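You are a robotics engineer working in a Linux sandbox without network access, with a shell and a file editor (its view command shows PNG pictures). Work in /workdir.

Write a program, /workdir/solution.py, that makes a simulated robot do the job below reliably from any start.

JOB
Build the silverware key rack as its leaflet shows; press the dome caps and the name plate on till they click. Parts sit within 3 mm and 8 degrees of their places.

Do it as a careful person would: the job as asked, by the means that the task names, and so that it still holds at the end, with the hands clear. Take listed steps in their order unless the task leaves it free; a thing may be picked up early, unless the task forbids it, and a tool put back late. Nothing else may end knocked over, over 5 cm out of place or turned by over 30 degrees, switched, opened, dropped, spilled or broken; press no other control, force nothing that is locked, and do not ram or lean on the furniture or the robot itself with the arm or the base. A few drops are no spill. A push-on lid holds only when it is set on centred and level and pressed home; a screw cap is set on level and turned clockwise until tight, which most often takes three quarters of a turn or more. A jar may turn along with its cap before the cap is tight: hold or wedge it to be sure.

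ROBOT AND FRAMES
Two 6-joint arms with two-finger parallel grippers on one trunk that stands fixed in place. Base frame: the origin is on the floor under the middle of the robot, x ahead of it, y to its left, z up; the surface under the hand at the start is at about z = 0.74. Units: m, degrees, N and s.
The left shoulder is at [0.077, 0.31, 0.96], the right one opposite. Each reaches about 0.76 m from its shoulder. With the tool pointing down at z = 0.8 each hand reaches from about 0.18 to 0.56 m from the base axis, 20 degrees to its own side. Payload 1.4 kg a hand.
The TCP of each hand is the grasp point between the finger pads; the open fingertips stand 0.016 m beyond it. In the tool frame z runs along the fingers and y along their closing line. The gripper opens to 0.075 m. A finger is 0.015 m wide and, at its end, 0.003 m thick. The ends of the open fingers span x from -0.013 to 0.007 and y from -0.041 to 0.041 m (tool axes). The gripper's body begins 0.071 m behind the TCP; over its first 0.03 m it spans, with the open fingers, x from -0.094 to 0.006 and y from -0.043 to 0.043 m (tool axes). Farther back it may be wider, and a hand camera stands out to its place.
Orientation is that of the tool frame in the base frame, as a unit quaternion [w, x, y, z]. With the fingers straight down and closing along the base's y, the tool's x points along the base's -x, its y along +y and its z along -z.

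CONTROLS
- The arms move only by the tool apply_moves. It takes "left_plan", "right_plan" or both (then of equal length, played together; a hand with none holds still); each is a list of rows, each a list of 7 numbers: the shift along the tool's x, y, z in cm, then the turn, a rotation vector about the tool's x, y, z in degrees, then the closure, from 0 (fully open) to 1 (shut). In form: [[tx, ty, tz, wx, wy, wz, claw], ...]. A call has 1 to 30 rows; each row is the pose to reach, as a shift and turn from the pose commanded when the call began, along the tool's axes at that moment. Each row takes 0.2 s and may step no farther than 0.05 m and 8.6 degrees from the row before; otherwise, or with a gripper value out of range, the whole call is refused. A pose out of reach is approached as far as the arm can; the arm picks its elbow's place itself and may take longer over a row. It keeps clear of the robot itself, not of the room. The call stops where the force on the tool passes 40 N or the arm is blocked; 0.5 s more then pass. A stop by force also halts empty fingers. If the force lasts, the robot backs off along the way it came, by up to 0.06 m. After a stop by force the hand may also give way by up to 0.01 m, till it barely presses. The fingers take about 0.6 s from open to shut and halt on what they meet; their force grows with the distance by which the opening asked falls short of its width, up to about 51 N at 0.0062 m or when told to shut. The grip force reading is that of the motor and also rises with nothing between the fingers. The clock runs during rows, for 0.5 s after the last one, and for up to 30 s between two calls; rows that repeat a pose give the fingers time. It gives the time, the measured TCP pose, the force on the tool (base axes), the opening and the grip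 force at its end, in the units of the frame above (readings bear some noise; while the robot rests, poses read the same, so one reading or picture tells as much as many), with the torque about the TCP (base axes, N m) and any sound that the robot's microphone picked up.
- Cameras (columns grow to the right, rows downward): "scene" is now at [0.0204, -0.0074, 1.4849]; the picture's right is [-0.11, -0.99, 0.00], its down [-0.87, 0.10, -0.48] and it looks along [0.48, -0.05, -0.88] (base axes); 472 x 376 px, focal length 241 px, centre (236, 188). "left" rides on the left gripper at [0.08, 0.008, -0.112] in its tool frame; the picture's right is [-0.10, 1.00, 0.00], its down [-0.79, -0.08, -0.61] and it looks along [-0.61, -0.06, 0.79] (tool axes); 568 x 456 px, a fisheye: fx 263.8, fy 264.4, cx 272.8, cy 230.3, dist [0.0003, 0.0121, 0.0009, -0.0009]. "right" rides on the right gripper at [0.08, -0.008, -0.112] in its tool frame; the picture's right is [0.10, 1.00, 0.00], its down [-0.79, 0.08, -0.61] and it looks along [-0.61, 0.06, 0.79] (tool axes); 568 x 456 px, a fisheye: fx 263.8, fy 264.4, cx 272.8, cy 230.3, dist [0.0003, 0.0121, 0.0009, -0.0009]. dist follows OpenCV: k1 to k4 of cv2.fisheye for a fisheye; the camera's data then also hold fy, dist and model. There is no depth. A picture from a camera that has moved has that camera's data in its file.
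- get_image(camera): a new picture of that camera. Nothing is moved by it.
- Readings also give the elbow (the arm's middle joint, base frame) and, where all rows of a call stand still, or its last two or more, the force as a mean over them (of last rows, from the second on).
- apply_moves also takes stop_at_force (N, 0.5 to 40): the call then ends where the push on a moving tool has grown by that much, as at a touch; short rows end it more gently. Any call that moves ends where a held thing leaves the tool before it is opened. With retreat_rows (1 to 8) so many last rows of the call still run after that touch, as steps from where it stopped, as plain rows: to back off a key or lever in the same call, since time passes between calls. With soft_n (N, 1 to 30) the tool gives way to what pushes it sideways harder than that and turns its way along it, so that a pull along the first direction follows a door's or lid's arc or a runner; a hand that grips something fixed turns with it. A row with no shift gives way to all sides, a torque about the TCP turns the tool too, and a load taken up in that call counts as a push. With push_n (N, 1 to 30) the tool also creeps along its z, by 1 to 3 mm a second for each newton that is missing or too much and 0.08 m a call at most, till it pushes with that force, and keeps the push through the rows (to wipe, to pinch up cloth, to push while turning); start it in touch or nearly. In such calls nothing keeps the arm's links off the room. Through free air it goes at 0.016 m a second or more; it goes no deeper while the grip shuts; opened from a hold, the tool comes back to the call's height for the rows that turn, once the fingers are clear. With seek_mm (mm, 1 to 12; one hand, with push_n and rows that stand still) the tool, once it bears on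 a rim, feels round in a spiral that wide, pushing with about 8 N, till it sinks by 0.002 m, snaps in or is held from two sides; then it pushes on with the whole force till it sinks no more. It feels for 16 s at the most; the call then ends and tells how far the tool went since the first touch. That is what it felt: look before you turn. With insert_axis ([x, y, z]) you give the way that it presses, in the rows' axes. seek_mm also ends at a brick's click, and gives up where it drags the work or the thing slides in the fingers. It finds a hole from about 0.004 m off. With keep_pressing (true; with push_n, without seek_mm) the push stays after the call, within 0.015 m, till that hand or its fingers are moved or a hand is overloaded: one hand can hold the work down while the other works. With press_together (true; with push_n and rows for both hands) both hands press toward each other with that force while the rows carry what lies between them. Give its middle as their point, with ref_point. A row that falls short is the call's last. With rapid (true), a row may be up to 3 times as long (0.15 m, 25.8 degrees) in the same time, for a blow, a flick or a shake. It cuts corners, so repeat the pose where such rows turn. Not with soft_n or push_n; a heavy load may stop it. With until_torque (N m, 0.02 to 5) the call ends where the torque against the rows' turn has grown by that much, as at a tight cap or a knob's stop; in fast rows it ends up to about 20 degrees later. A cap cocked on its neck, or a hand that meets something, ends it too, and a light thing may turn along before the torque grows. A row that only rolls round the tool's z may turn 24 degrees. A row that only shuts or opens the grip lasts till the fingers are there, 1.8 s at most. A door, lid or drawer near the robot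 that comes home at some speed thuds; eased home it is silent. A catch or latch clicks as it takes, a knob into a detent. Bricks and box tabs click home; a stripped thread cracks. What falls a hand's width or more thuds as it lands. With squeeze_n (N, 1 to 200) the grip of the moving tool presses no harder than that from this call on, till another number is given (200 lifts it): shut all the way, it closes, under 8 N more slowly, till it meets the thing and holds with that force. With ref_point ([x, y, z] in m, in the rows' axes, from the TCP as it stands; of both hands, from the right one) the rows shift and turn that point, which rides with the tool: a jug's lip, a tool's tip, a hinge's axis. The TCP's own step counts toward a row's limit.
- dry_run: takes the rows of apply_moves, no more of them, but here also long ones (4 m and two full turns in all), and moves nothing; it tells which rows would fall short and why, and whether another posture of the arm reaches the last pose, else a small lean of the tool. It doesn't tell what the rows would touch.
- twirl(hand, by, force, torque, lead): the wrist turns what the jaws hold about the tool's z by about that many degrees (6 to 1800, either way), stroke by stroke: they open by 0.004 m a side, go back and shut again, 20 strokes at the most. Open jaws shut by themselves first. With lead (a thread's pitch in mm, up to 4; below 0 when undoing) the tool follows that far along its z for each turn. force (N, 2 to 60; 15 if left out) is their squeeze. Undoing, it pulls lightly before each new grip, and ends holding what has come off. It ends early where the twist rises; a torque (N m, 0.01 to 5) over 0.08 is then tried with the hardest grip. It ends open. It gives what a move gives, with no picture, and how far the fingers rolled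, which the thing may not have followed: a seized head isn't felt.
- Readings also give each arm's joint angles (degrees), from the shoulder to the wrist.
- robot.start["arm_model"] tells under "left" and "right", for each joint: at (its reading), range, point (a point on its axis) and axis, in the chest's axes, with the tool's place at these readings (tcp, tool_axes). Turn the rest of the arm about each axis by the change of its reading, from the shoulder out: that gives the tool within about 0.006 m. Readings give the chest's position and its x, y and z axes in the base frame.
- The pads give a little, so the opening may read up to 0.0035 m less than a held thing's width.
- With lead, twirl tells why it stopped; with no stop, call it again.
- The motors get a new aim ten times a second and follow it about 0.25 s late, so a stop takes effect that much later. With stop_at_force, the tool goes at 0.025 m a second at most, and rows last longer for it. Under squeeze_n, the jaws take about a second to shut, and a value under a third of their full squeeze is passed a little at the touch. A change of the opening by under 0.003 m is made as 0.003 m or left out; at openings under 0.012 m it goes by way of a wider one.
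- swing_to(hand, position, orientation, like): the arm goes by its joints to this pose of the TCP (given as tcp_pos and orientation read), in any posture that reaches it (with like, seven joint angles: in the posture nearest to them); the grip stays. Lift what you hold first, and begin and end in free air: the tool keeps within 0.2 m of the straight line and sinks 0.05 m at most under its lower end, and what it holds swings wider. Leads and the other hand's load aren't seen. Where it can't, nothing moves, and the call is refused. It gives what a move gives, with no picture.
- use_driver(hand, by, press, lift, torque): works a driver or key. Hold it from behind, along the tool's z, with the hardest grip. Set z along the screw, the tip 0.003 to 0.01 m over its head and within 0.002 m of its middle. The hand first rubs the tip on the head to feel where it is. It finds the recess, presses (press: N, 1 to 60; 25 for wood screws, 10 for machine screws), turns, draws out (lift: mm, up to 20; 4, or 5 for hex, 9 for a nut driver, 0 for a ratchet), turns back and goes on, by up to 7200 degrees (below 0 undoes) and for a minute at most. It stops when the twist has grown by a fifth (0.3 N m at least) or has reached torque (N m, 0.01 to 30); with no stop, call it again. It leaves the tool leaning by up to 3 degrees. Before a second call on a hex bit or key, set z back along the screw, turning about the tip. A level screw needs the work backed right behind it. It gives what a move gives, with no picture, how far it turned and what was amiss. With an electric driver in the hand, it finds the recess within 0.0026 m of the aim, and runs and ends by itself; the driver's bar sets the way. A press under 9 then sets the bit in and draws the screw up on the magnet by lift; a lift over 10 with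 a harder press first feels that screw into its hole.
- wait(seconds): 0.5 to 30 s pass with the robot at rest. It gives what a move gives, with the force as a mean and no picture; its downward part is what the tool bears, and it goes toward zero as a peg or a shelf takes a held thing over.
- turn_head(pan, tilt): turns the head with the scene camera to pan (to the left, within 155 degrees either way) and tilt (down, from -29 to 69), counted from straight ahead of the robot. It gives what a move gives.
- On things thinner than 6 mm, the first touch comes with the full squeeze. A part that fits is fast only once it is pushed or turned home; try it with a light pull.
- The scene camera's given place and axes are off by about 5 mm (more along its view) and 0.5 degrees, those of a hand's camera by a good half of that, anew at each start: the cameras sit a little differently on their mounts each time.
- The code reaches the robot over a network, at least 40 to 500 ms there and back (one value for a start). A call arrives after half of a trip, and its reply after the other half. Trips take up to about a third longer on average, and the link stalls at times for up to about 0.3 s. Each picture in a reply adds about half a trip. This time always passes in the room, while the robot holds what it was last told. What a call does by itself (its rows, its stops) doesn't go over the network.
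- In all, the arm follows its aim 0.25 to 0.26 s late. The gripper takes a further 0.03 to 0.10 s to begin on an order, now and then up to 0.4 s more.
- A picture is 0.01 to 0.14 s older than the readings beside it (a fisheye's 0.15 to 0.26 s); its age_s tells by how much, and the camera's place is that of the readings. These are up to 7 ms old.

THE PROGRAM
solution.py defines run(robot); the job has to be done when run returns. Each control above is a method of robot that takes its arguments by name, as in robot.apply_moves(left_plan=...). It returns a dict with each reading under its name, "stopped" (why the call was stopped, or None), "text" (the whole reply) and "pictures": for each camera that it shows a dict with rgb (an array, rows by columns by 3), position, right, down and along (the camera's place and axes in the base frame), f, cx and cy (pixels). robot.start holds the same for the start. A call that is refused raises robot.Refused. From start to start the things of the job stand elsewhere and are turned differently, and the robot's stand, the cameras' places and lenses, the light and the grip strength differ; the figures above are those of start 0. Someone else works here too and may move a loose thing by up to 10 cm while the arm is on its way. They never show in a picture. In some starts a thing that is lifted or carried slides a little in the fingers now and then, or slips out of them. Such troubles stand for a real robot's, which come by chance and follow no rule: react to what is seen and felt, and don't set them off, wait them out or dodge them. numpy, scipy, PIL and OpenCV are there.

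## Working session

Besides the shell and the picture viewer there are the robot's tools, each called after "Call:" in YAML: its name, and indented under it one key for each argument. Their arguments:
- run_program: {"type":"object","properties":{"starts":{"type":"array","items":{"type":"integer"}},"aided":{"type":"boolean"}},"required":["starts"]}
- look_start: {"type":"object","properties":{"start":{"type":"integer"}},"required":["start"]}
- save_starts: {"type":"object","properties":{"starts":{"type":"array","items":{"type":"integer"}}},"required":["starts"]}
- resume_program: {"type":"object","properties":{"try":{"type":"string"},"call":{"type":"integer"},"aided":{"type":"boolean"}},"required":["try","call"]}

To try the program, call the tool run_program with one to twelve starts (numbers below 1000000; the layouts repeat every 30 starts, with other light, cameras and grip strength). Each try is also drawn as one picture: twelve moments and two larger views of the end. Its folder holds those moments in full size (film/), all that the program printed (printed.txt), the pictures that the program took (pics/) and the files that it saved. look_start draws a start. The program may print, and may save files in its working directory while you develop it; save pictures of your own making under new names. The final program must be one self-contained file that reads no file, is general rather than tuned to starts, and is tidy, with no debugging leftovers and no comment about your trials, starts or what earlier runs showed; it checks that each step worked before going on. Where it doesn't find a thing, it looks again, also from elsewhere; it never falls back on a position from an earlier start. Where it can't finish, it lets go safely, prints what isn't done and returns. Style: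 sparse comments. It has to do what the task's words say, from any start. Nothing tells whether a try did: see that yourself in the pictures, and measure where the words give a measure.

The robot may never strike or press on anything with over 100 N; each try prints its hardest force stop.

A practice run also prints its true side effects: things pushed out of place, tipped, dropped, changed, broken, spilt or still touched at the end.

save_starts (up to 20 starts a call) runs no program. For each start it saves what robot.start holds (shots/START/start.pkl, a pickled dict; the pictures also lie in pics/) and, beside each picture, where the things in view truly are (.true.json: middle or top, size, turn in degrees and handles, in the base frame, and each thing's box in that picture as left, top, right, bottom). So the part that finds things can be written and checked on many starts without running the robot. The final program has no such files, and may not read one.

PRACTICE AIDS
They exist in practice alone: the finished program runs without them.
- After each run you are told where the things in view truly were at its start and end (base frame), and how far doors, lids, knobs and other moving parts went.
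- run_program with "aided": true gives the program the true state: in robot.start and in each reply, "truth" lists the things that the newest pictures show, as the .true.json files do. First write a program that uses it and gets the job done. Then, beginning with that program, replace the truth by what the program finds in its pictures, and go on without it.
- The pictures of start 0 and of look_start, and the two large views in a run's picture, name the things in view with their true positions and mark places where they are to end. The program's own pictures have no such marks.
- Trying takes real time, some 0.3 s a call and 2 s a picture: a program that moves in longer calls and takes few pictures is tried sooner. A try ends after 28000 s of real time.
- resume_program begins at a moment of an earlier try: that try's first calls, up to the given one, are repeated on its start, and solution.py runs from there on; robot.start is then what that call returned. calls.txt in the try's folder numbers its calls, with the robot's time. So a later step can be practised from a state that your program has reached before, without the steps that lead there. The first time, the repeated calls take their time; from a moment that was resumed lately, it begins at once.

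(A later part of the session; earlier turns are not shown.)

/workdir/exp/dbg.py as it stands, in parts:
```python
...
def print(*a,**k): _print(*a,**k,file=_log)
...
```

Call:
run_program:
  starts: [301,302,303,306,307,309,310,313,314,315,319,327]

```text
start 301: the program ran to its end; ended at 1155 s after 504 calls; force stops 0; side effects: none; picture: runs/038_start301/film.png
truly, at the start (base frame, m): key rack plank middle [0.51, -0.01, 0.749], turned -86.0 degrees; spoon hook middle [0.513, 0.304, 0.769], turned -85.0 degrees; fork hook middle [0.565, 0.412, 0.769], turned -88.0 degrees; fork hook middle [0.511, 0.364, 0.769], turned -85.0 degrees; spoon hook middle [0.518, 0.244, 0.769], turned -85.0 degrees; dome cap middle [0.463, -0.229, 0.755], turned -171.0 degrees; dome cap middle [0.468, -0.354, 0.755], turned -92.0 degrees; dome cap middle [0.519, -0.395, 0.755], turned 132.0 degrees; dome cap middle [0.561, -0.406, 0.755], turned 71.0 degrees; name plate middle [0.536, -0.312, 0.762], turned -84.0 degrees; hook board middle [0.514, 0.334, 0.744], turned -85.0 degrees; trim board middle [0.501, -0.315, 0.75], turned -84.0 degrees
truly, at the end (base frame, m): key rack plank middle [0.304, 0.021, 0.749], turned 81.0 degrees; spoon hook middle [0.346, 0.12, 0.772], turned 81.0 degrees; fork hook middle [0.321, -0.018, 0.772], turned 81.0 degrees; fork hook middle [0.332, 0.052, 0.772], turned 81.0 degrees; spoon hook middle [0.314, -0.087, 0.772], turned 81.0 degrees; dome cap middle [0.305, -0.015, 0.76], turned -135.0 degrees; dome cap middle [0.326, 0.124, 0.76], turned 80.0 degrees; dome cap middle [0.316, 0.054, 0.76], turned 108.0 degrees; dome cap middle [0.294, -0.084, 0.76], turned -89.0 degrees; name plate middle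 [0.259, 0.028, 0.753], turned 81.0 degrees; trim board middle [0.501, -0.315, 0.75], turned -84.0 degrees; hook board middle [0.514, 0.334, 0.744], turned -85.0 degrees
plate: the plank has moved

start 302: the program ran to its end; ended at 1139 s after 557 calls; force stops 1, the hardest at 40 N; side effects: none; picture: runs/038_start302/film.png
truly, at the start (base frame, m): key rack plank middle [0.477, -0.074, 0.749], turned -90.0 degrees; spoon hook middle [0.509, 0.214, 0.769], turned -94.0 degrees; fork hook middle [0.583, 0.359, 0.769], turned -21.0 degrees; fork hook middle [0.517, 0.274, 0.769], turned -94.0 degrees; spoon hook middle [0.505, 0.154, 0.769], turned -94.0 degrees; dome cap middle [0.481, -0.256, 0.755], turned -171.0 degrees; dome cap middle [0.569, -0.241, 0.751], turned -177.0 degrees; dome cap middle [0.446, -0.386, 0.755], turned 31.0 degrees; dome cap middle [0.587, -0.347, 0.747], turned 61.0 degrees; name plate middle [0.545, -0.35, 0.762], turned -90.0 degrees; trim board middle [0.51, -0.35, 0.75], turned -90.0 degrees; hook board middle [0.515, 0.244, 0.744], turned -94.0 degrees
truly, at the end (base frame, m): key rack plank middle [0.293, 0.012, 0.749], turned 92.0 degrees; spoon hook middle [0.314, 0.118, 0.772], turned 92.0 degrees; fork hook middle [0.317, -0.022, 0.772], turned 92.0 degrees; fork hook middle [0.314, 0.048, 0.772], turned 92.0 degrees; spoon hook middle [0.324, -0.093, 0.772], turned 92.0 degrees; dome cap middle [0.295, 0.117, 0.76], turned 139.0 degrees; dome cap middle [0.303, -0.093, 0.76], turned 132.0 degrees; dome cap middle [0.301, -0.023, 0.76], turned 65.0 degrees; dome cap middle [0.298, 0.047, 0.76], turned 72.0 degrees; name plate middle [0.247, 0.01, 0.753], turned 92.0 degrees;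 trim board middle [0.51, -0.351, 0.75], turned -90.0 degrees; hook board middle [0.515, 0.244, 0.744], turned -94.0 degrees
cap: stopped in row 6 (right hand): the force on the tool passed its limit at 40 N (the readings are from after the stop); the commanded pose is now the measured one

start 303: the program ran to its end; ended at 1271 s after 571 calls; force stops 0; side effects: none; picture: runs/038_start303/film.png
truly, at the start (base frame, m): key rack plank middle [0.462, 0.039, 0.749], turned -25.0 degrees; spoon hook middle [0.516, 0.309, 0.769], turned -94.0 degrees; fork hook middle [0.527, 0.428, 0.769], turned -94.0 degrees; fork hook middle [0.523, 0.368, 0.769], turned -94.0 degrees; spoon hook middle [0.513, 0.249, 0.769], turned -94.0 degrees; dome cap middle [0.5, -0.14, 0.751], turned 31.0 degrees; dome cap middle [0.573, -0.154, 0.755], turned 54.0 degrees; dome cap middle [0.435, -0.327, 0.751], turned 1.0 degrees; dome cap middle [0.587, -0.204, 0.747], turned 73.0 degrees; name plate middle [0.545, -0.25, 0.762], turned -90.0 degrees; hook board middle [0.522, 0.338, 0.744], turned -94.0 degrees; trim board middle [0.51, -0.25, 0.75], turned -90.0 degrees
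truly, at the end (base frame, m): key rack plank middle [0.306, 0.026, 0.749], turned 81.0 degrees; spoon hook middle [0.346, 0.126, 0.772], turned 82.0 degrees; fork hook middle [0.323, -0.012, 0.772], turned 82.0 degrees; fork hook middle [0.333, 0.058, 0.772], turned 81.0 degrees; spoon hook middle [0.315, -0.081, 0.772], turned 81.0 degrees; dome cap middle [0.306, -0.009, 0.76], turned -77.0 degrees; dome cap middle [0.327, 0.129, 0.76], turned 94.0 degrees; dome cap middle [0.296, -0.079, 0.76], turned 70.0 degrees; dome cap middle [0.317, 0.06, 0.76], turned -136.0 degrees; name plate middle [0.26, 0.033, 0.753], turned 81.0 degrees; trim board middle [0.511, -0.25, 0.75], turned -90.0 degrees; hook board middle [0.522, 0.338, 0.744], turned -94.0 degrees
plate: the plank has moved

start 306: the program ran to its end; ended at 1721 s after 706 calls; force stops 0; side effects: none; picture: runs/038_start306/film.png
truly, at the start (base frame, m): key rack plank middle [0.463, 0.022, 0.749], turned 10.0 degrees; spoon hook middle [0.506, 0.305, 0.769], turned -90.0 degrees; fork hook middle [0.509, 0.425, 0.769], turned -90.0 degrees; fork hook middle [0.509, 0.365, 0.769], turned -90.0 degrees; spoon hook middle [0.592, 0.198, 0.764], turned 93.0 degrees; dome cap middle [0.602, -0.335, 0.748], turned -15.0 degrees; dome cap middle [0.463, -0.36, 0.747], turned 146.0 degrees; dome cap middle [0.433, -0.191, 0.747], turned -149.0 degrees; dome cap middle [0.587, -0.207, 0.747], turned 2.0 degrees; name plate middle [0.545, -0.25, 0.762], turned -90.0 degrees; hook board middle [0.51, 0.335, 0.744], turned -90.0 degrees; trim board middle [0.51, -0.25, 0.75], turned -90.0 degrees
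truly, at the end (base frame, m): key rack plank middle [0.299, 0.024, 0.749], turned 88.0 degrees; spoon hook middle [0.321, -0.082, 0.772], turned 88.0 degrees; fork hook middle [0.321, -0.011, 0.772], turned 89.0 degrees; fork hook middle [0.322, 0.059, 0.772], turned 89.0 degrees; spoon hook middle [0.328, 0.129, 0.772], turned 88.0 degrees; dome cap middle [0.302, -0.081, 0.76], turned -69.0 degrees; dome cap middle [0.304, -0.011, 0.76], turned -72.0 degrees; dome cap middle [0.306, 0.059, 0.76], turned 171.0 degrees; dome cap middle [0.309, 0.129, 0.76], turned -103.0 degrees; name plate middle [0.253, 0.026, 0.753], turned 88.0 degrees; trim board middle [0.51, -0.25, 0.75], turned -90.0 degrees; hook board middle [0.51, 0.335, 0.744], turned -90.0 degrees
cap: the cap does not go onto its pins

start 307: the program ran to its end; ended at 1038 s after 502 calls; force stops 0; side effects: none; picture: runs/038_start307/film.png
truly, at the start (base frame, m): key rack plank middle [0.572, 0.05, 0.749], turned 89.0 degrees; spoon hook middle [0.526, 0.342, 0.769], turned -108.0 degrees; fork hook middle [0.566, 0.456, 0.769], turned -108.0 degrees; fork hook middle [0.548, 0.399, 0.769], turned -108.0 degrees; spoon hook middle [0.508, 0.285, 0.769], turned -108.0 degrees; dome cap middle [0.434, -0.352, 0.747], turned 49.0 degrees; dome cap middle [0.504, -0.361, 0.747], turned -45.0 degrees; dome cap middle [0.477, -0.138, 0.747], turned -9.0 degrees; dome cap middle [0.495, -0.245, 0.755], turned -157.0 degrees; name plate middle [0.545, -0.25, 0.762], turned -90.0 degrees; trim board middle [0.51, -0.25, 0.75], turned -90.0 degrees; hook board middle [0.539, 0.37, 0.744], turned -108.0 degrees
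truly, at the end (base frame, m): key rack plank middle [0.308, 0.025, 0.749], turned 90.0 degrees; spoon hook middle [0.334, 0.129, 0.772], turned 90.0 degrees; fork hook middle [0.33, -0.01, 0.772], turned 90.0 degrees; fork hook middle [0.33, 0.06, 0.772], turned 91.0 degrees; spoon hook middle [0.334, -0.08, 0.772], turned 89.0 degrees; dome cap middle [0.314, -0.01, 0.76], turned 72.0 degrees; dome cap middle [0.314, 0.06, 0.76], turned 12.0 degrees; dome cap middle [0.314, -0.08, 0.76], turned 140.0 degrees; dome cap middle [0.314, 0.13, 0.76], turned 158.0 degrees; name plate middle [0.262, 0.025, 0.753], turned 90.0 degrees; trim board middle [0.51, -0.25, 0.75], turned -90.0 degrees; hook board middle [0.539, 0.37, 0.744], turned -108.0 degrees
plate: the plank has moved

start 309: the program ran to its end; ended at 1338 s after 618 calls; force stops 0; side effects: none; picture: runs/038_start309/film.png
truly, at the start (base frame, m): key rack plank middle [0.508, 0.057, 0.749], turned 170.0 degrees; spoon hook middle [0.517, 0.38, 0.769], turned -79.0 degrees; fork hook middle [0.498, 0.498, 0.769], turned -79.0 degrees; fork hook middle [0.509, 0.439, 0.769], turned -79.0 degrees; spoon hook middle [0.528, 0.321, 0.769], turned -79.0 degrees; dome cap middle [0.495, -0.239, 0.755], turned -111.0 degrees; dome cap middle [0.588, -0.185, 0.747], turned 126.0 degrees; dome cap middle [0.442, -0.09, 0.75], turned 82.0 degrees; dome cap middle [0.516, -0.089, 0.747], turned -87.0 degrees; name plate middle [0.545, -0.2, 0.762], turned -90.0 degrees; trim board middle [0.51, -0.2, 0.75], turned -90.0 degrees; hook board middle [0.515, 0.41, 0.744], turned -79.0 degrees
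truly, at the end (base frame, m): key rack plank middle [0.307, 0.022, 0.749], turned 94.0 degrees; spoon hook middle [0.325, 0.129, 0.772], turned 94.0 degrees; fork hook middle [0.332, -0.012, 0.772], turned 94.0 degrees; fork hook middle [0.327, 0.059, 0.772], turned 94.0 degrees; spoon hook middle [0.341, -0.081, 0.772], turned 94.0 degrees; dome cap middle [0.305, 0.127, 0.76], turned -166.0 degrees; dome cap middle [0.31, 0.057, 0.76], turned 174.0 degrees; dome cap middle [0.32, -0.082, 0.76], turned 115.0 degrees; dome cap middle [0.315, -0.012, 0.76], turned 52.0 degrees; name plate middle [0.261, 0.019, 0.753], turned 94.0 degrees; hook board middle [0.515, 0.41, 0.744], turned -79.0 degrees; trim board middle [0.51, -0.2, 0.75], turned -90.0 degrees
plate: stopped in row 16 (right hand): the held thing left the tool; the commanded pose is now the measured one
spoon: stopped in row 5 (left hand): the held thing left the tool; the commanded pose is now the measured one
spoon: stopped in row 5 (left hand): the held thing left the tool; the commanded pose is now the measured one

start 310: the program ran to its end; ended at 1511 s after 652 calls; force stops 0; side effects: none; picture: runs/038_start310/film.png
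truly, at the start (base frame, m): key rack plank middle [0.465, -0.085, 0.749], turned -93.0 degrees; spoon hook middle [0.533, 0.208, 0.769], turned -97.0 degrees; fork hook middle [0.549, 0.327, 0.769], turned -96.0 degrees; fork hook middle [0.543, 0.267, 0.769], turned -96.0 degrees; spoon hook middle [0.526, 0.148, 0.769], turned -96.0 degrees; dome cap middle [0.588, -0.384, 0.747], turned 22.0 degrees; dome cap middle [0.414, -0.27, 0.747], turned 123.0 degrees; dome cap middle [0.584, -0.428, 0.751], turned 53.0 degrees; dome cap middle [0.58, -0.24, 0.747], turned 38.0 degrees; name plate middle [0.545, -0.35, 0.762], turned -90.0 degrees; trim board middle [0.51, -0.35, 0.75], turned -90.0 degrees; hook board middle [0.54, 0.237, 0.744], turned -96.0 degrees
truly, at the end (base frame, m): key rack plank middle [0.29, 0.021, 0.749], turned 97.0 degrees; spoon hook middle [0.328, -0.081, 0.772], turned 97.0 degrees; fork hook middle [0.315, -0.011, 0.772], turned 97.0 degrees; fork hook middle [0.308, 0.059, 0.772], turned 96.0 degrees; spoon hook middle [0.303, 0.128, 0.772], turned 96.0 degrees; dome cap middle [0.292, 0.057, 0.76], turned 85.0 degrees; dome cap middle [0.308, -0.082, 0.76], turned 146.0 degrees; dome cap middle [0.3, -0.013, 0.76], turned 161.0 degrees; dome cap middle [0.284, 0.126, 0.76], turned 88.0 degrees; name plate middle [0.244, 0.016, 0.753], turned 96.0 degrees; trim board middle [0.511, -0.349, 0.75], turned -91.0 degrees
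spoon: the plank has moved
spoon: stopped in row 5 (left hand): the held thing left the tool; the commanded pose is now the measured one
spoon: stopped in row 4 (left hand): the held thing left the tool; the commanded pose is now the measured one

start 313: the program ran to its end; ended at 1161 s after 548 calls; force stops 0; side effects: none; picture: runs/038_start313/film.png
truly, at the start (base frame, m): key rack plank middle [0.543, 0.035, 0.749], turned 39.0 degrees; spoon hook middle [0.564, 0.329, 0.769], turned -84.0 degrees; fork hook middle [0.497, 0.468, 0.769], turned 111.0 degrees; fork hook middle [0.561, 0.389, 0.769], turned -84.0 degrees; spoon hook middle [0.571, 0.269, 0.769], turned -84.0 degrees; dome cap middle [0.485, -0.361, 0.747], turned -33.0 degrees; dome cap middle [0.538, -0.32, 0.755], turned 79.0 degrees; dome cap middle [0.568, -0.239, 0.755], turned 137.0 degrees; dome cap middle [0.492, -0.282, 0.747], turned -68.0 degrees; name plate middle [0.605, -0.26, 0.762], turned -91.0 degrees; hook board middle [0.565, 0.359, 0.744], turned -84.0 degrees; trim board middle [0.57, -0.259, 0.75], turned -91.0 degrees
truly, at the end (base frame, m): key rack plank middle [0.311, 0.029, 0.749], turned 89.0 degrees; spoon hook middle [0.335, -0.076, 0.772], turned 89.0 degrees; fork hook middle [0.332, -0.007, 0.772], turned 89.0 degrees; fork hook middle [0.334, 0.064, 0.772], turned 89.0 degrees; spoon hook middle [0.338, 0.134, 0.772], turned 89.0 degrees; dome cap middle [0.318, 0.064, 0.76], turned -48.0 degrees; dome cap middle [0.319, 0.134, 0.76], turned 32.0 degrees; dome cap middle [0.315, -0.076, 0.76], turned -59.0 degrees; dome cap middle [0.316, -0.006, 0.76], turned -19.0 degrees; name plate middle [0.265, 0.03, 0.753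], turned 89.0 degrees; trim board middle [0.57, -0.259, 0.75], turned -91.0 degrees; hook board middle [0.565, 0.359, 0.744], turned -84.0 degrees
fork: the fork is not home

start 314: the program ran to its end; ended at 1136 s after 507 calls; force stops 0; side effects: none; picture: runs/038_start314/film.png
truly, at the start (base frame, m): key rack plank middle [0.493, -0.125, 0.749], turned -168.0 degrees; spoon hook middle [0.581, 0.228, 0.769], turned -90.0 degrees; fork hook middle [0.585, 0.348, 0.769], turned -90.0 degrees; fork hook middle [0.584, 0.288, 0.769], turned -90.0 degrees; spoon hook middle [0.581, 0.111, 0.764], turned -86.0 degrees; dome cap middle [0.459, -0.246, 0.747], turned -122.0 degrees; dome cap middle [0.477, -0.314, 0.755], turned 123.0 degrees; dome cap middle [0.508, -0.451, 0.755], turned 105.0 degrees; dome cap middle [0.52, -0.279, 0.755], turned 83.0 degrees; name plate middle [0.556, -0.368, 0.762], turned -94.0 degrees; trim board middle [0.521, -0.366, 0.75], turned -94.0 degrees; hook board middle [0.585, 0.258, 0.744], turned -90.0 degrees
truly, at the end (base frame, m): key rack plank middle [0.307, 0.017, 0.749], turned 92.0 degrees; spoon hook middle [0.336, -0.087, 0.772], turned 92.0 degrees; fork hook middle [0.331, -0.018, 0.772], turned 92.0 degrees; fork hook middle [0.328, 0.053, 0.772], turned 92.0 degrees; spoon hook middle [0.33, 0.122, 0.772], turned 92.0 degrees; dome cap middle [0.312, 0.052, 0.76], turned -120.0 degrees; dome cap middle [0.31, 0.122, 0.76], turned 79.0 degrees; dome cap middle [0.314, -0.018, 0.76], turned -180.0 degrees; dome cap middle [0.316, -0.088, 0.76], turned 144.0 degrees; name plate middle [0.261, 0.015, 0.753], turned 92.0 degrees; trim board middle [0.521, -0.365, 0.75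], turned -94.0 degrees; hook board middle [0.585, 0.258, 0.744], turned -90.0 degrees

start 315: the program ran to its end; ended at 1014 s after 448 calls; force stops 0; side effects: none; picture: runs/038_start315/film.png
truly, at the start (base frame, m): key rack plank middle [0.505, -0.045, 0.749], turned -174.0 degrees; spoon hook middle [0.527, 0.215, 0.769], turned -94.0 degrees; fork hook middle [0.544, 0.367, 0.769], turned -81.0 degrees; fork hook middle [0.534, 0.275, 0.769], turned -94.0 degrees; spoon hook middle [0.523, 0.155, 0.769], turned -94.0 degrees; dome cap middle [0.484, -0.462, 0.747], turned 59.0 degrees; dome cap middle [0.482, -0.261, 0.755], turned -14.0 degrees; dome cap middle [0.432, -0.395, 0.747], turned -37.0 degrees; dome cap middle [0.438, -0.309, 0.751], turned 37.0 degrees; name plate middle [0.548, -0.339, 0.762], turned -91.0 degrees; trim board middle [0.513, -0.338, 0.75], turned -91.0 degrees; hook board middle [0.532, 0.245, 0.744], turned -94.0 degrees
truly, at the end (base frame, m): key rack plank middle [0.306, 0.012, 0.749], turned 93.0 degrees; spoon hook middle [0.326, 0.118, 0.772], turned 93.0 degrees; fork hook middle [0.331, -0.021, 0.772], turned 93.0 degrees; fork hook middle [0.327, 0.049, 0.772], turned 93.0 degrees; spoon hook middle [0.338, -0.091, 0.772], turned 94.0 degrees; dome cap middle [0.31, 0.048, 0.76], turned 61.0 degrees; dome cap middle [0.307, 0.118, 0.76], turned -72.0 degrees; dome cap middle [0.314, -0.022, 0.76], turned 26.0 degrees; dome cap middle [0.318, -0.092, 0.76], turned 90.0 degrees; name plate middle [0.26, 0.01, 0.753], turned 93.0 degrees; trim board middle [0.513, -0.338, 0.75], turned -91.0 degrees; hook board middle [0.532, 0.245, 0.744], turned -94.0 degrees

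start 319: the program ran to its end; ended at 1186 s after 527 calls; force stops 0; side effects: none; picture: runs/038_start319/film.png
truly, at the start (base frame, m): key rack plank middle [0.466, -0.064, 0.749], turned 178.0 degrees; spoon hook middle [0.51, 0.218, 0.769], turned -88.0 degrees; fork hook middle [0.442, 0.37, 0.77], turned -104.0 degrees; fork hook middle [0.612, 0.3, 0.752], turned 85.0 degrees; spoon hook middle [0.512, 0.159, 0.769], turned -88.0 degrees; dome cap middle [0.499, -0.461, 0.747], turned 29.0 degrees; dome cap middle [0.492, -0.292, 0.755], turned 56.0 degrees; dome cap middle [0.478, -0.374, 0.755], turned -90.0 degrees; dome cap middle [0.586, -0.416, 0.747], turned 1.0 degrees; name plate middle [0.545, -0.35, 0.762], turned -90.0 degrees; trim board middle [0.51, -0.35, 0.75], turned -90.0 degrees; hook board middle [0.512, 0.249, 0.744], turned -88.0 degrees
truly, at the end (base frame, m): key rack plank middle [0.298, 0.02, 0.749], turned 101.0 degrees; spoon hook middle [0.343, -0.079, 0.772], turned 101.0 degrees; fork hook middle [0.326, -0.01, 0.772], turned 101.0 degrees; fork hook middle [0.314, 0.058, 0.772], turned 101.0 degrees; spoon hook middle [0.303, 0.128, 0.772], turned 101.0 degrees; dome cap middle [0.311, -0.013, 0.76], turned 160.0 degrees; dome cap middle [0.284, 0.124, 0.76], turned 5.0 degrees; dome cap middle [0.297, 0.055, 0.76], turned 26.0 degrees; dome cap middle [0.324, -0.082, 0.76], turned 76.0 degrees; name plate middle [0.253, 0.011, 0.753], turned 101.0 degrees; trim board middle [0.509, -0.35, 0.75], turned -90.0 degrees; hook board middle [0.512, 0.249, 0.744], turned -88.0 degrees

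start 327: the program ran to its end; ended at 1272 s after 602 calls; force stops 0; side effects: none; picture: runs/038_start327/film.png
truly, at the start (base frame, m): key rack plank middle [0.467, -0.022, 0.749], turned 164.0 degrees; spoon hook middle [0.546, 0.264, 0.769], turned -104.0 degrees; fork hook middle [0.577, 0.38, 0.769], turned -104.0 degrees; fork hook middle [0.563, 0.322, 0.769], turned -104.0 degrees; spoon hook middle [0.532, 0.206, 0.769], turned -104.0 degrees; dome cap middle [0.516, -0.425, 0.747], turned -25.0 degrees; dome cap middle [0.415, -0.245, 0.747], turned 129.0 degrees; dome cap middle [0.587, -0.4, 0.747], turned 101.0 degrees; dome cap middle [0.437, -0.406, 0.747], turned 141.0 degrees; name plate middle [0.545, -0.3, 0.762], turned -90.0 degrees; trim board middle [0.51, -0.3, 0.75], turned -90.0 degrees; hook board middle [0.557, 0.292, 0.744], turned -104.0 degrees
truly, at the end (base frame, m): key rack plank middle [0.29, 0.021, 0.749], turned 94.0 degrees; spoon hook middle [0.309, 0.128, 0.772], turned 94.0 degrees; fork hook middle [0.314, -0.013, 0.772], turned 93.0 degrees; fork hook middle [0.31, 0.057, 0.772], turned 93.0 degrees; spoon hook middle [0.323, -0.082, 0.772], turned 94.0 degrees; dome cap middle [0.299, -0.013, 0.76], turned -79.0 degrees; dome cap middle [0.303, -0.083, 0.76], turned 116.0 degrees; dome cap middle [0.289, 0.126, 0.76], turned 92.0 degrees; dome cap middle [0.294, 0.056, 0.76], turned 103.0 degrees; name plate middle [0.244, 0.018, 0.753], turned 94.0 degrees; trim board middle [0.509, -0.3, 0.75], turned -91.0 degrees; hook board middle [0.557, 0.292, 0.744], turned -104.0 degrees
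```

```bash
cd /workdir && cat > dev/chk.py <<'E'
import numpy as np,sys
def chk(text):
    for line in text.strip().split('\n'):
        st,*P=line.split(';');P=[np.array(p.split(),float) for p in P]
        pk,hooks,caps,plate=P[0],P[1:5],P[5:9],P[9]
        c,s=np.cos(np.radians(pk[2])),np.sin(np.radians(pk[2]));rel=lambda p:np.array([[c,s],[-s,c]])@(p[:2]-pk[:2])
        e=[np.hypot(*(rel(h)*[np.sign(rel(h)[0]),1]-w)) for h,w in zip(hooks,([105,-26],[35,-22.5],[35,-22.5],[105,-26]))]
        e+=[np.hypot(min(abs(abs(rel(q)[0])-x) for x in (35,105)),rel(q)[1]+6) for q in caps]+[np.hypot(*(rel(plate)-[0,46]))]
        print(st,'worst shift %.1f mm'%max(e),'worst turn %.0f'%max(abs(p[2]-pk[2]) for p in hooks+[plate]))
chk(sys.stdin.read())
E
python3 dev/chk.py <<'E'
301;304 21 81;346 120 81;321 -18 81;332 52 81;314 -87 81;305 -15;326 124;316 54;294 -84;259 28 81
302;293 12 92;314 118 92;317 -22 92;314 48 92;324 -93 92;295 117;303 -93;301 -23;298 47;247 10 92
303;306 26 81;346 126 82;323 -12 82;333 58 81;315 -81 81;306 -9;327 129;296 -79;317 60;260 33 81
306;299 24 88;321 -82 88;321 -11 89;322 59 89;328 129 88;302 -81;304 -11;306 59;309 129;253 26 88
307;308 25 90;334 129 90;330 -10 90;330 60 91;334 -80 89;314 -10;314 60;314 -80;314 130;262 25 90
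309;307 22 94;325 129 94;332 -12 94;327 59 94;341 -81 94;305 127;310 57;320 -82;315 -12;261 19 94
310;290 21 97;328 -81 97;315 -11 97;308 59 96;303 128 96;292 57;308 -82;300 -13;284 126;244 16 96
313;311 29 89;335 -76 89;332 -7 89;334 64 89;338 134 89;318 64;319 134;315 -76;316 -6;265 30 89
314;307 17 92;336 -87 92;331 -18 92;328 53 92;330 122 92;312 52;310 122;314 -18;316 -88;261 15 92
315;306 12 93;326 118 93;331 -21 93;327 49 93;338 -91 94;310 48;307 118;314 -22;318 -92;260 10 93
319;298 20 101;343 -79 101;326 -10 101;314 58 101;303 128 101;311 -13;284 124;297 55;324 -82;253 11 101
327;290 21 94;309 128 94;314 -13 93;310 57 93;323 -82 94;299 -13;303 -83;289 126;294 56;244 18 94
E
ls runs/038_start310/film
```

```text
301 worst shift 0.9 mm worst turn 0
302 worst shift 1.7 mm worst turn 0
303 worst shift 2.1 mm worst turn 1
306 worst shift 1.2 mm worst turn 1
307 worst shift 1.0 mm worst turn 1
309 worst shift 0.8 mm worst turn 0
310 worst shift 1.6 mm worst turn 1
313 worst shift 1.1 mm worst turn 0
314 worst shift 1.1 mm worst turn 0
315 worst shift 1.0 mm worst turn 1
319 worst shift 1.1 mm worst turn 0
327 worst shift 1.1 mm worst turn 1
00_0s.png
01_58s.png
02_97s.png
03_158s.png
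04_239s.png
05_337s.png
06_527s.png
07_686s.png
08_851s.png
09_1050s.png
10_1227s.png
11_1511s.png
```

View /workdir/runs/038_start310/film.png

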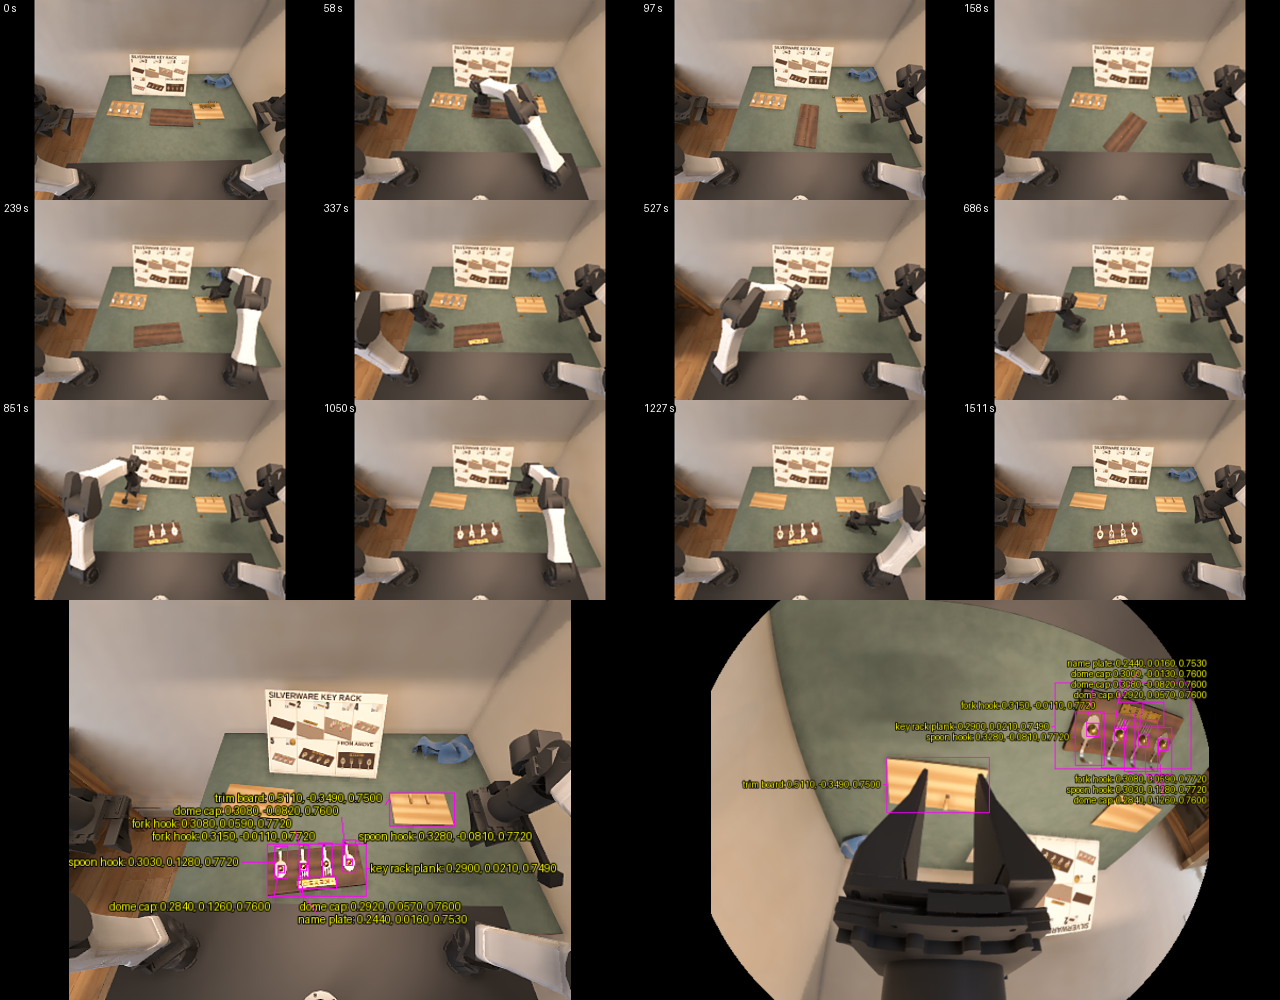

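```bash
cd /workdir && wc -l solution.py && md5sum solution.py && python3 -m py_compile solution.py && grep -nE "open\(|truth|pickle|imwrite|\.save\(" solution.py | head; ls runs | tail -15; cat dev/chk.py | head -60
```

```text
1837 solution.py
a021e617c96dfbd83703a6b815eab7b4  solution.py
037_start148
037_start199
037_start229
038_start301
038_start302
038_start303
038_start306
038_start307
038_start309
038_start310
038_start313
038_start314
038_start315
038_start319
038_start327
import numpy as np,sys
def chk(text):
    for line in text.strip().split('\n'):
        st,*P=line.split(';');P=[np.array(p.split(),float) for p in P]
        pk,hooks,caps,plate=P[0],P[1:5],P[5:9],P[9]
        c,s=np.cos(np.radians(pk[2])),np.sin(np.radians(pk[2]));rel=lambda p:np.array([[c,s],[-s,c]])@(p[:2]-pk[:2])
        e=[np.hypot(*(rel(h)*[np.sign(rel(h)[0]),1]-w)) for h,w in zip(hooks,([105,-26],[35,-22.5],[35,-22.5],[105,-26]))]
        e+=[np.hypot(min(abs(abs(rel(q)[0])-x) for x in (35,105)),rel(q)[1]+6) for q in caps]+[np.hypot(*(rel(plate)-[0,46]))]
        print(st,'worst shift %.1f mm'%max(e),'worst turn %.0f'%max(abs(p[2]-pk[2]) for p in hooks+[plate]))
chk(sys.stdin.read())
```

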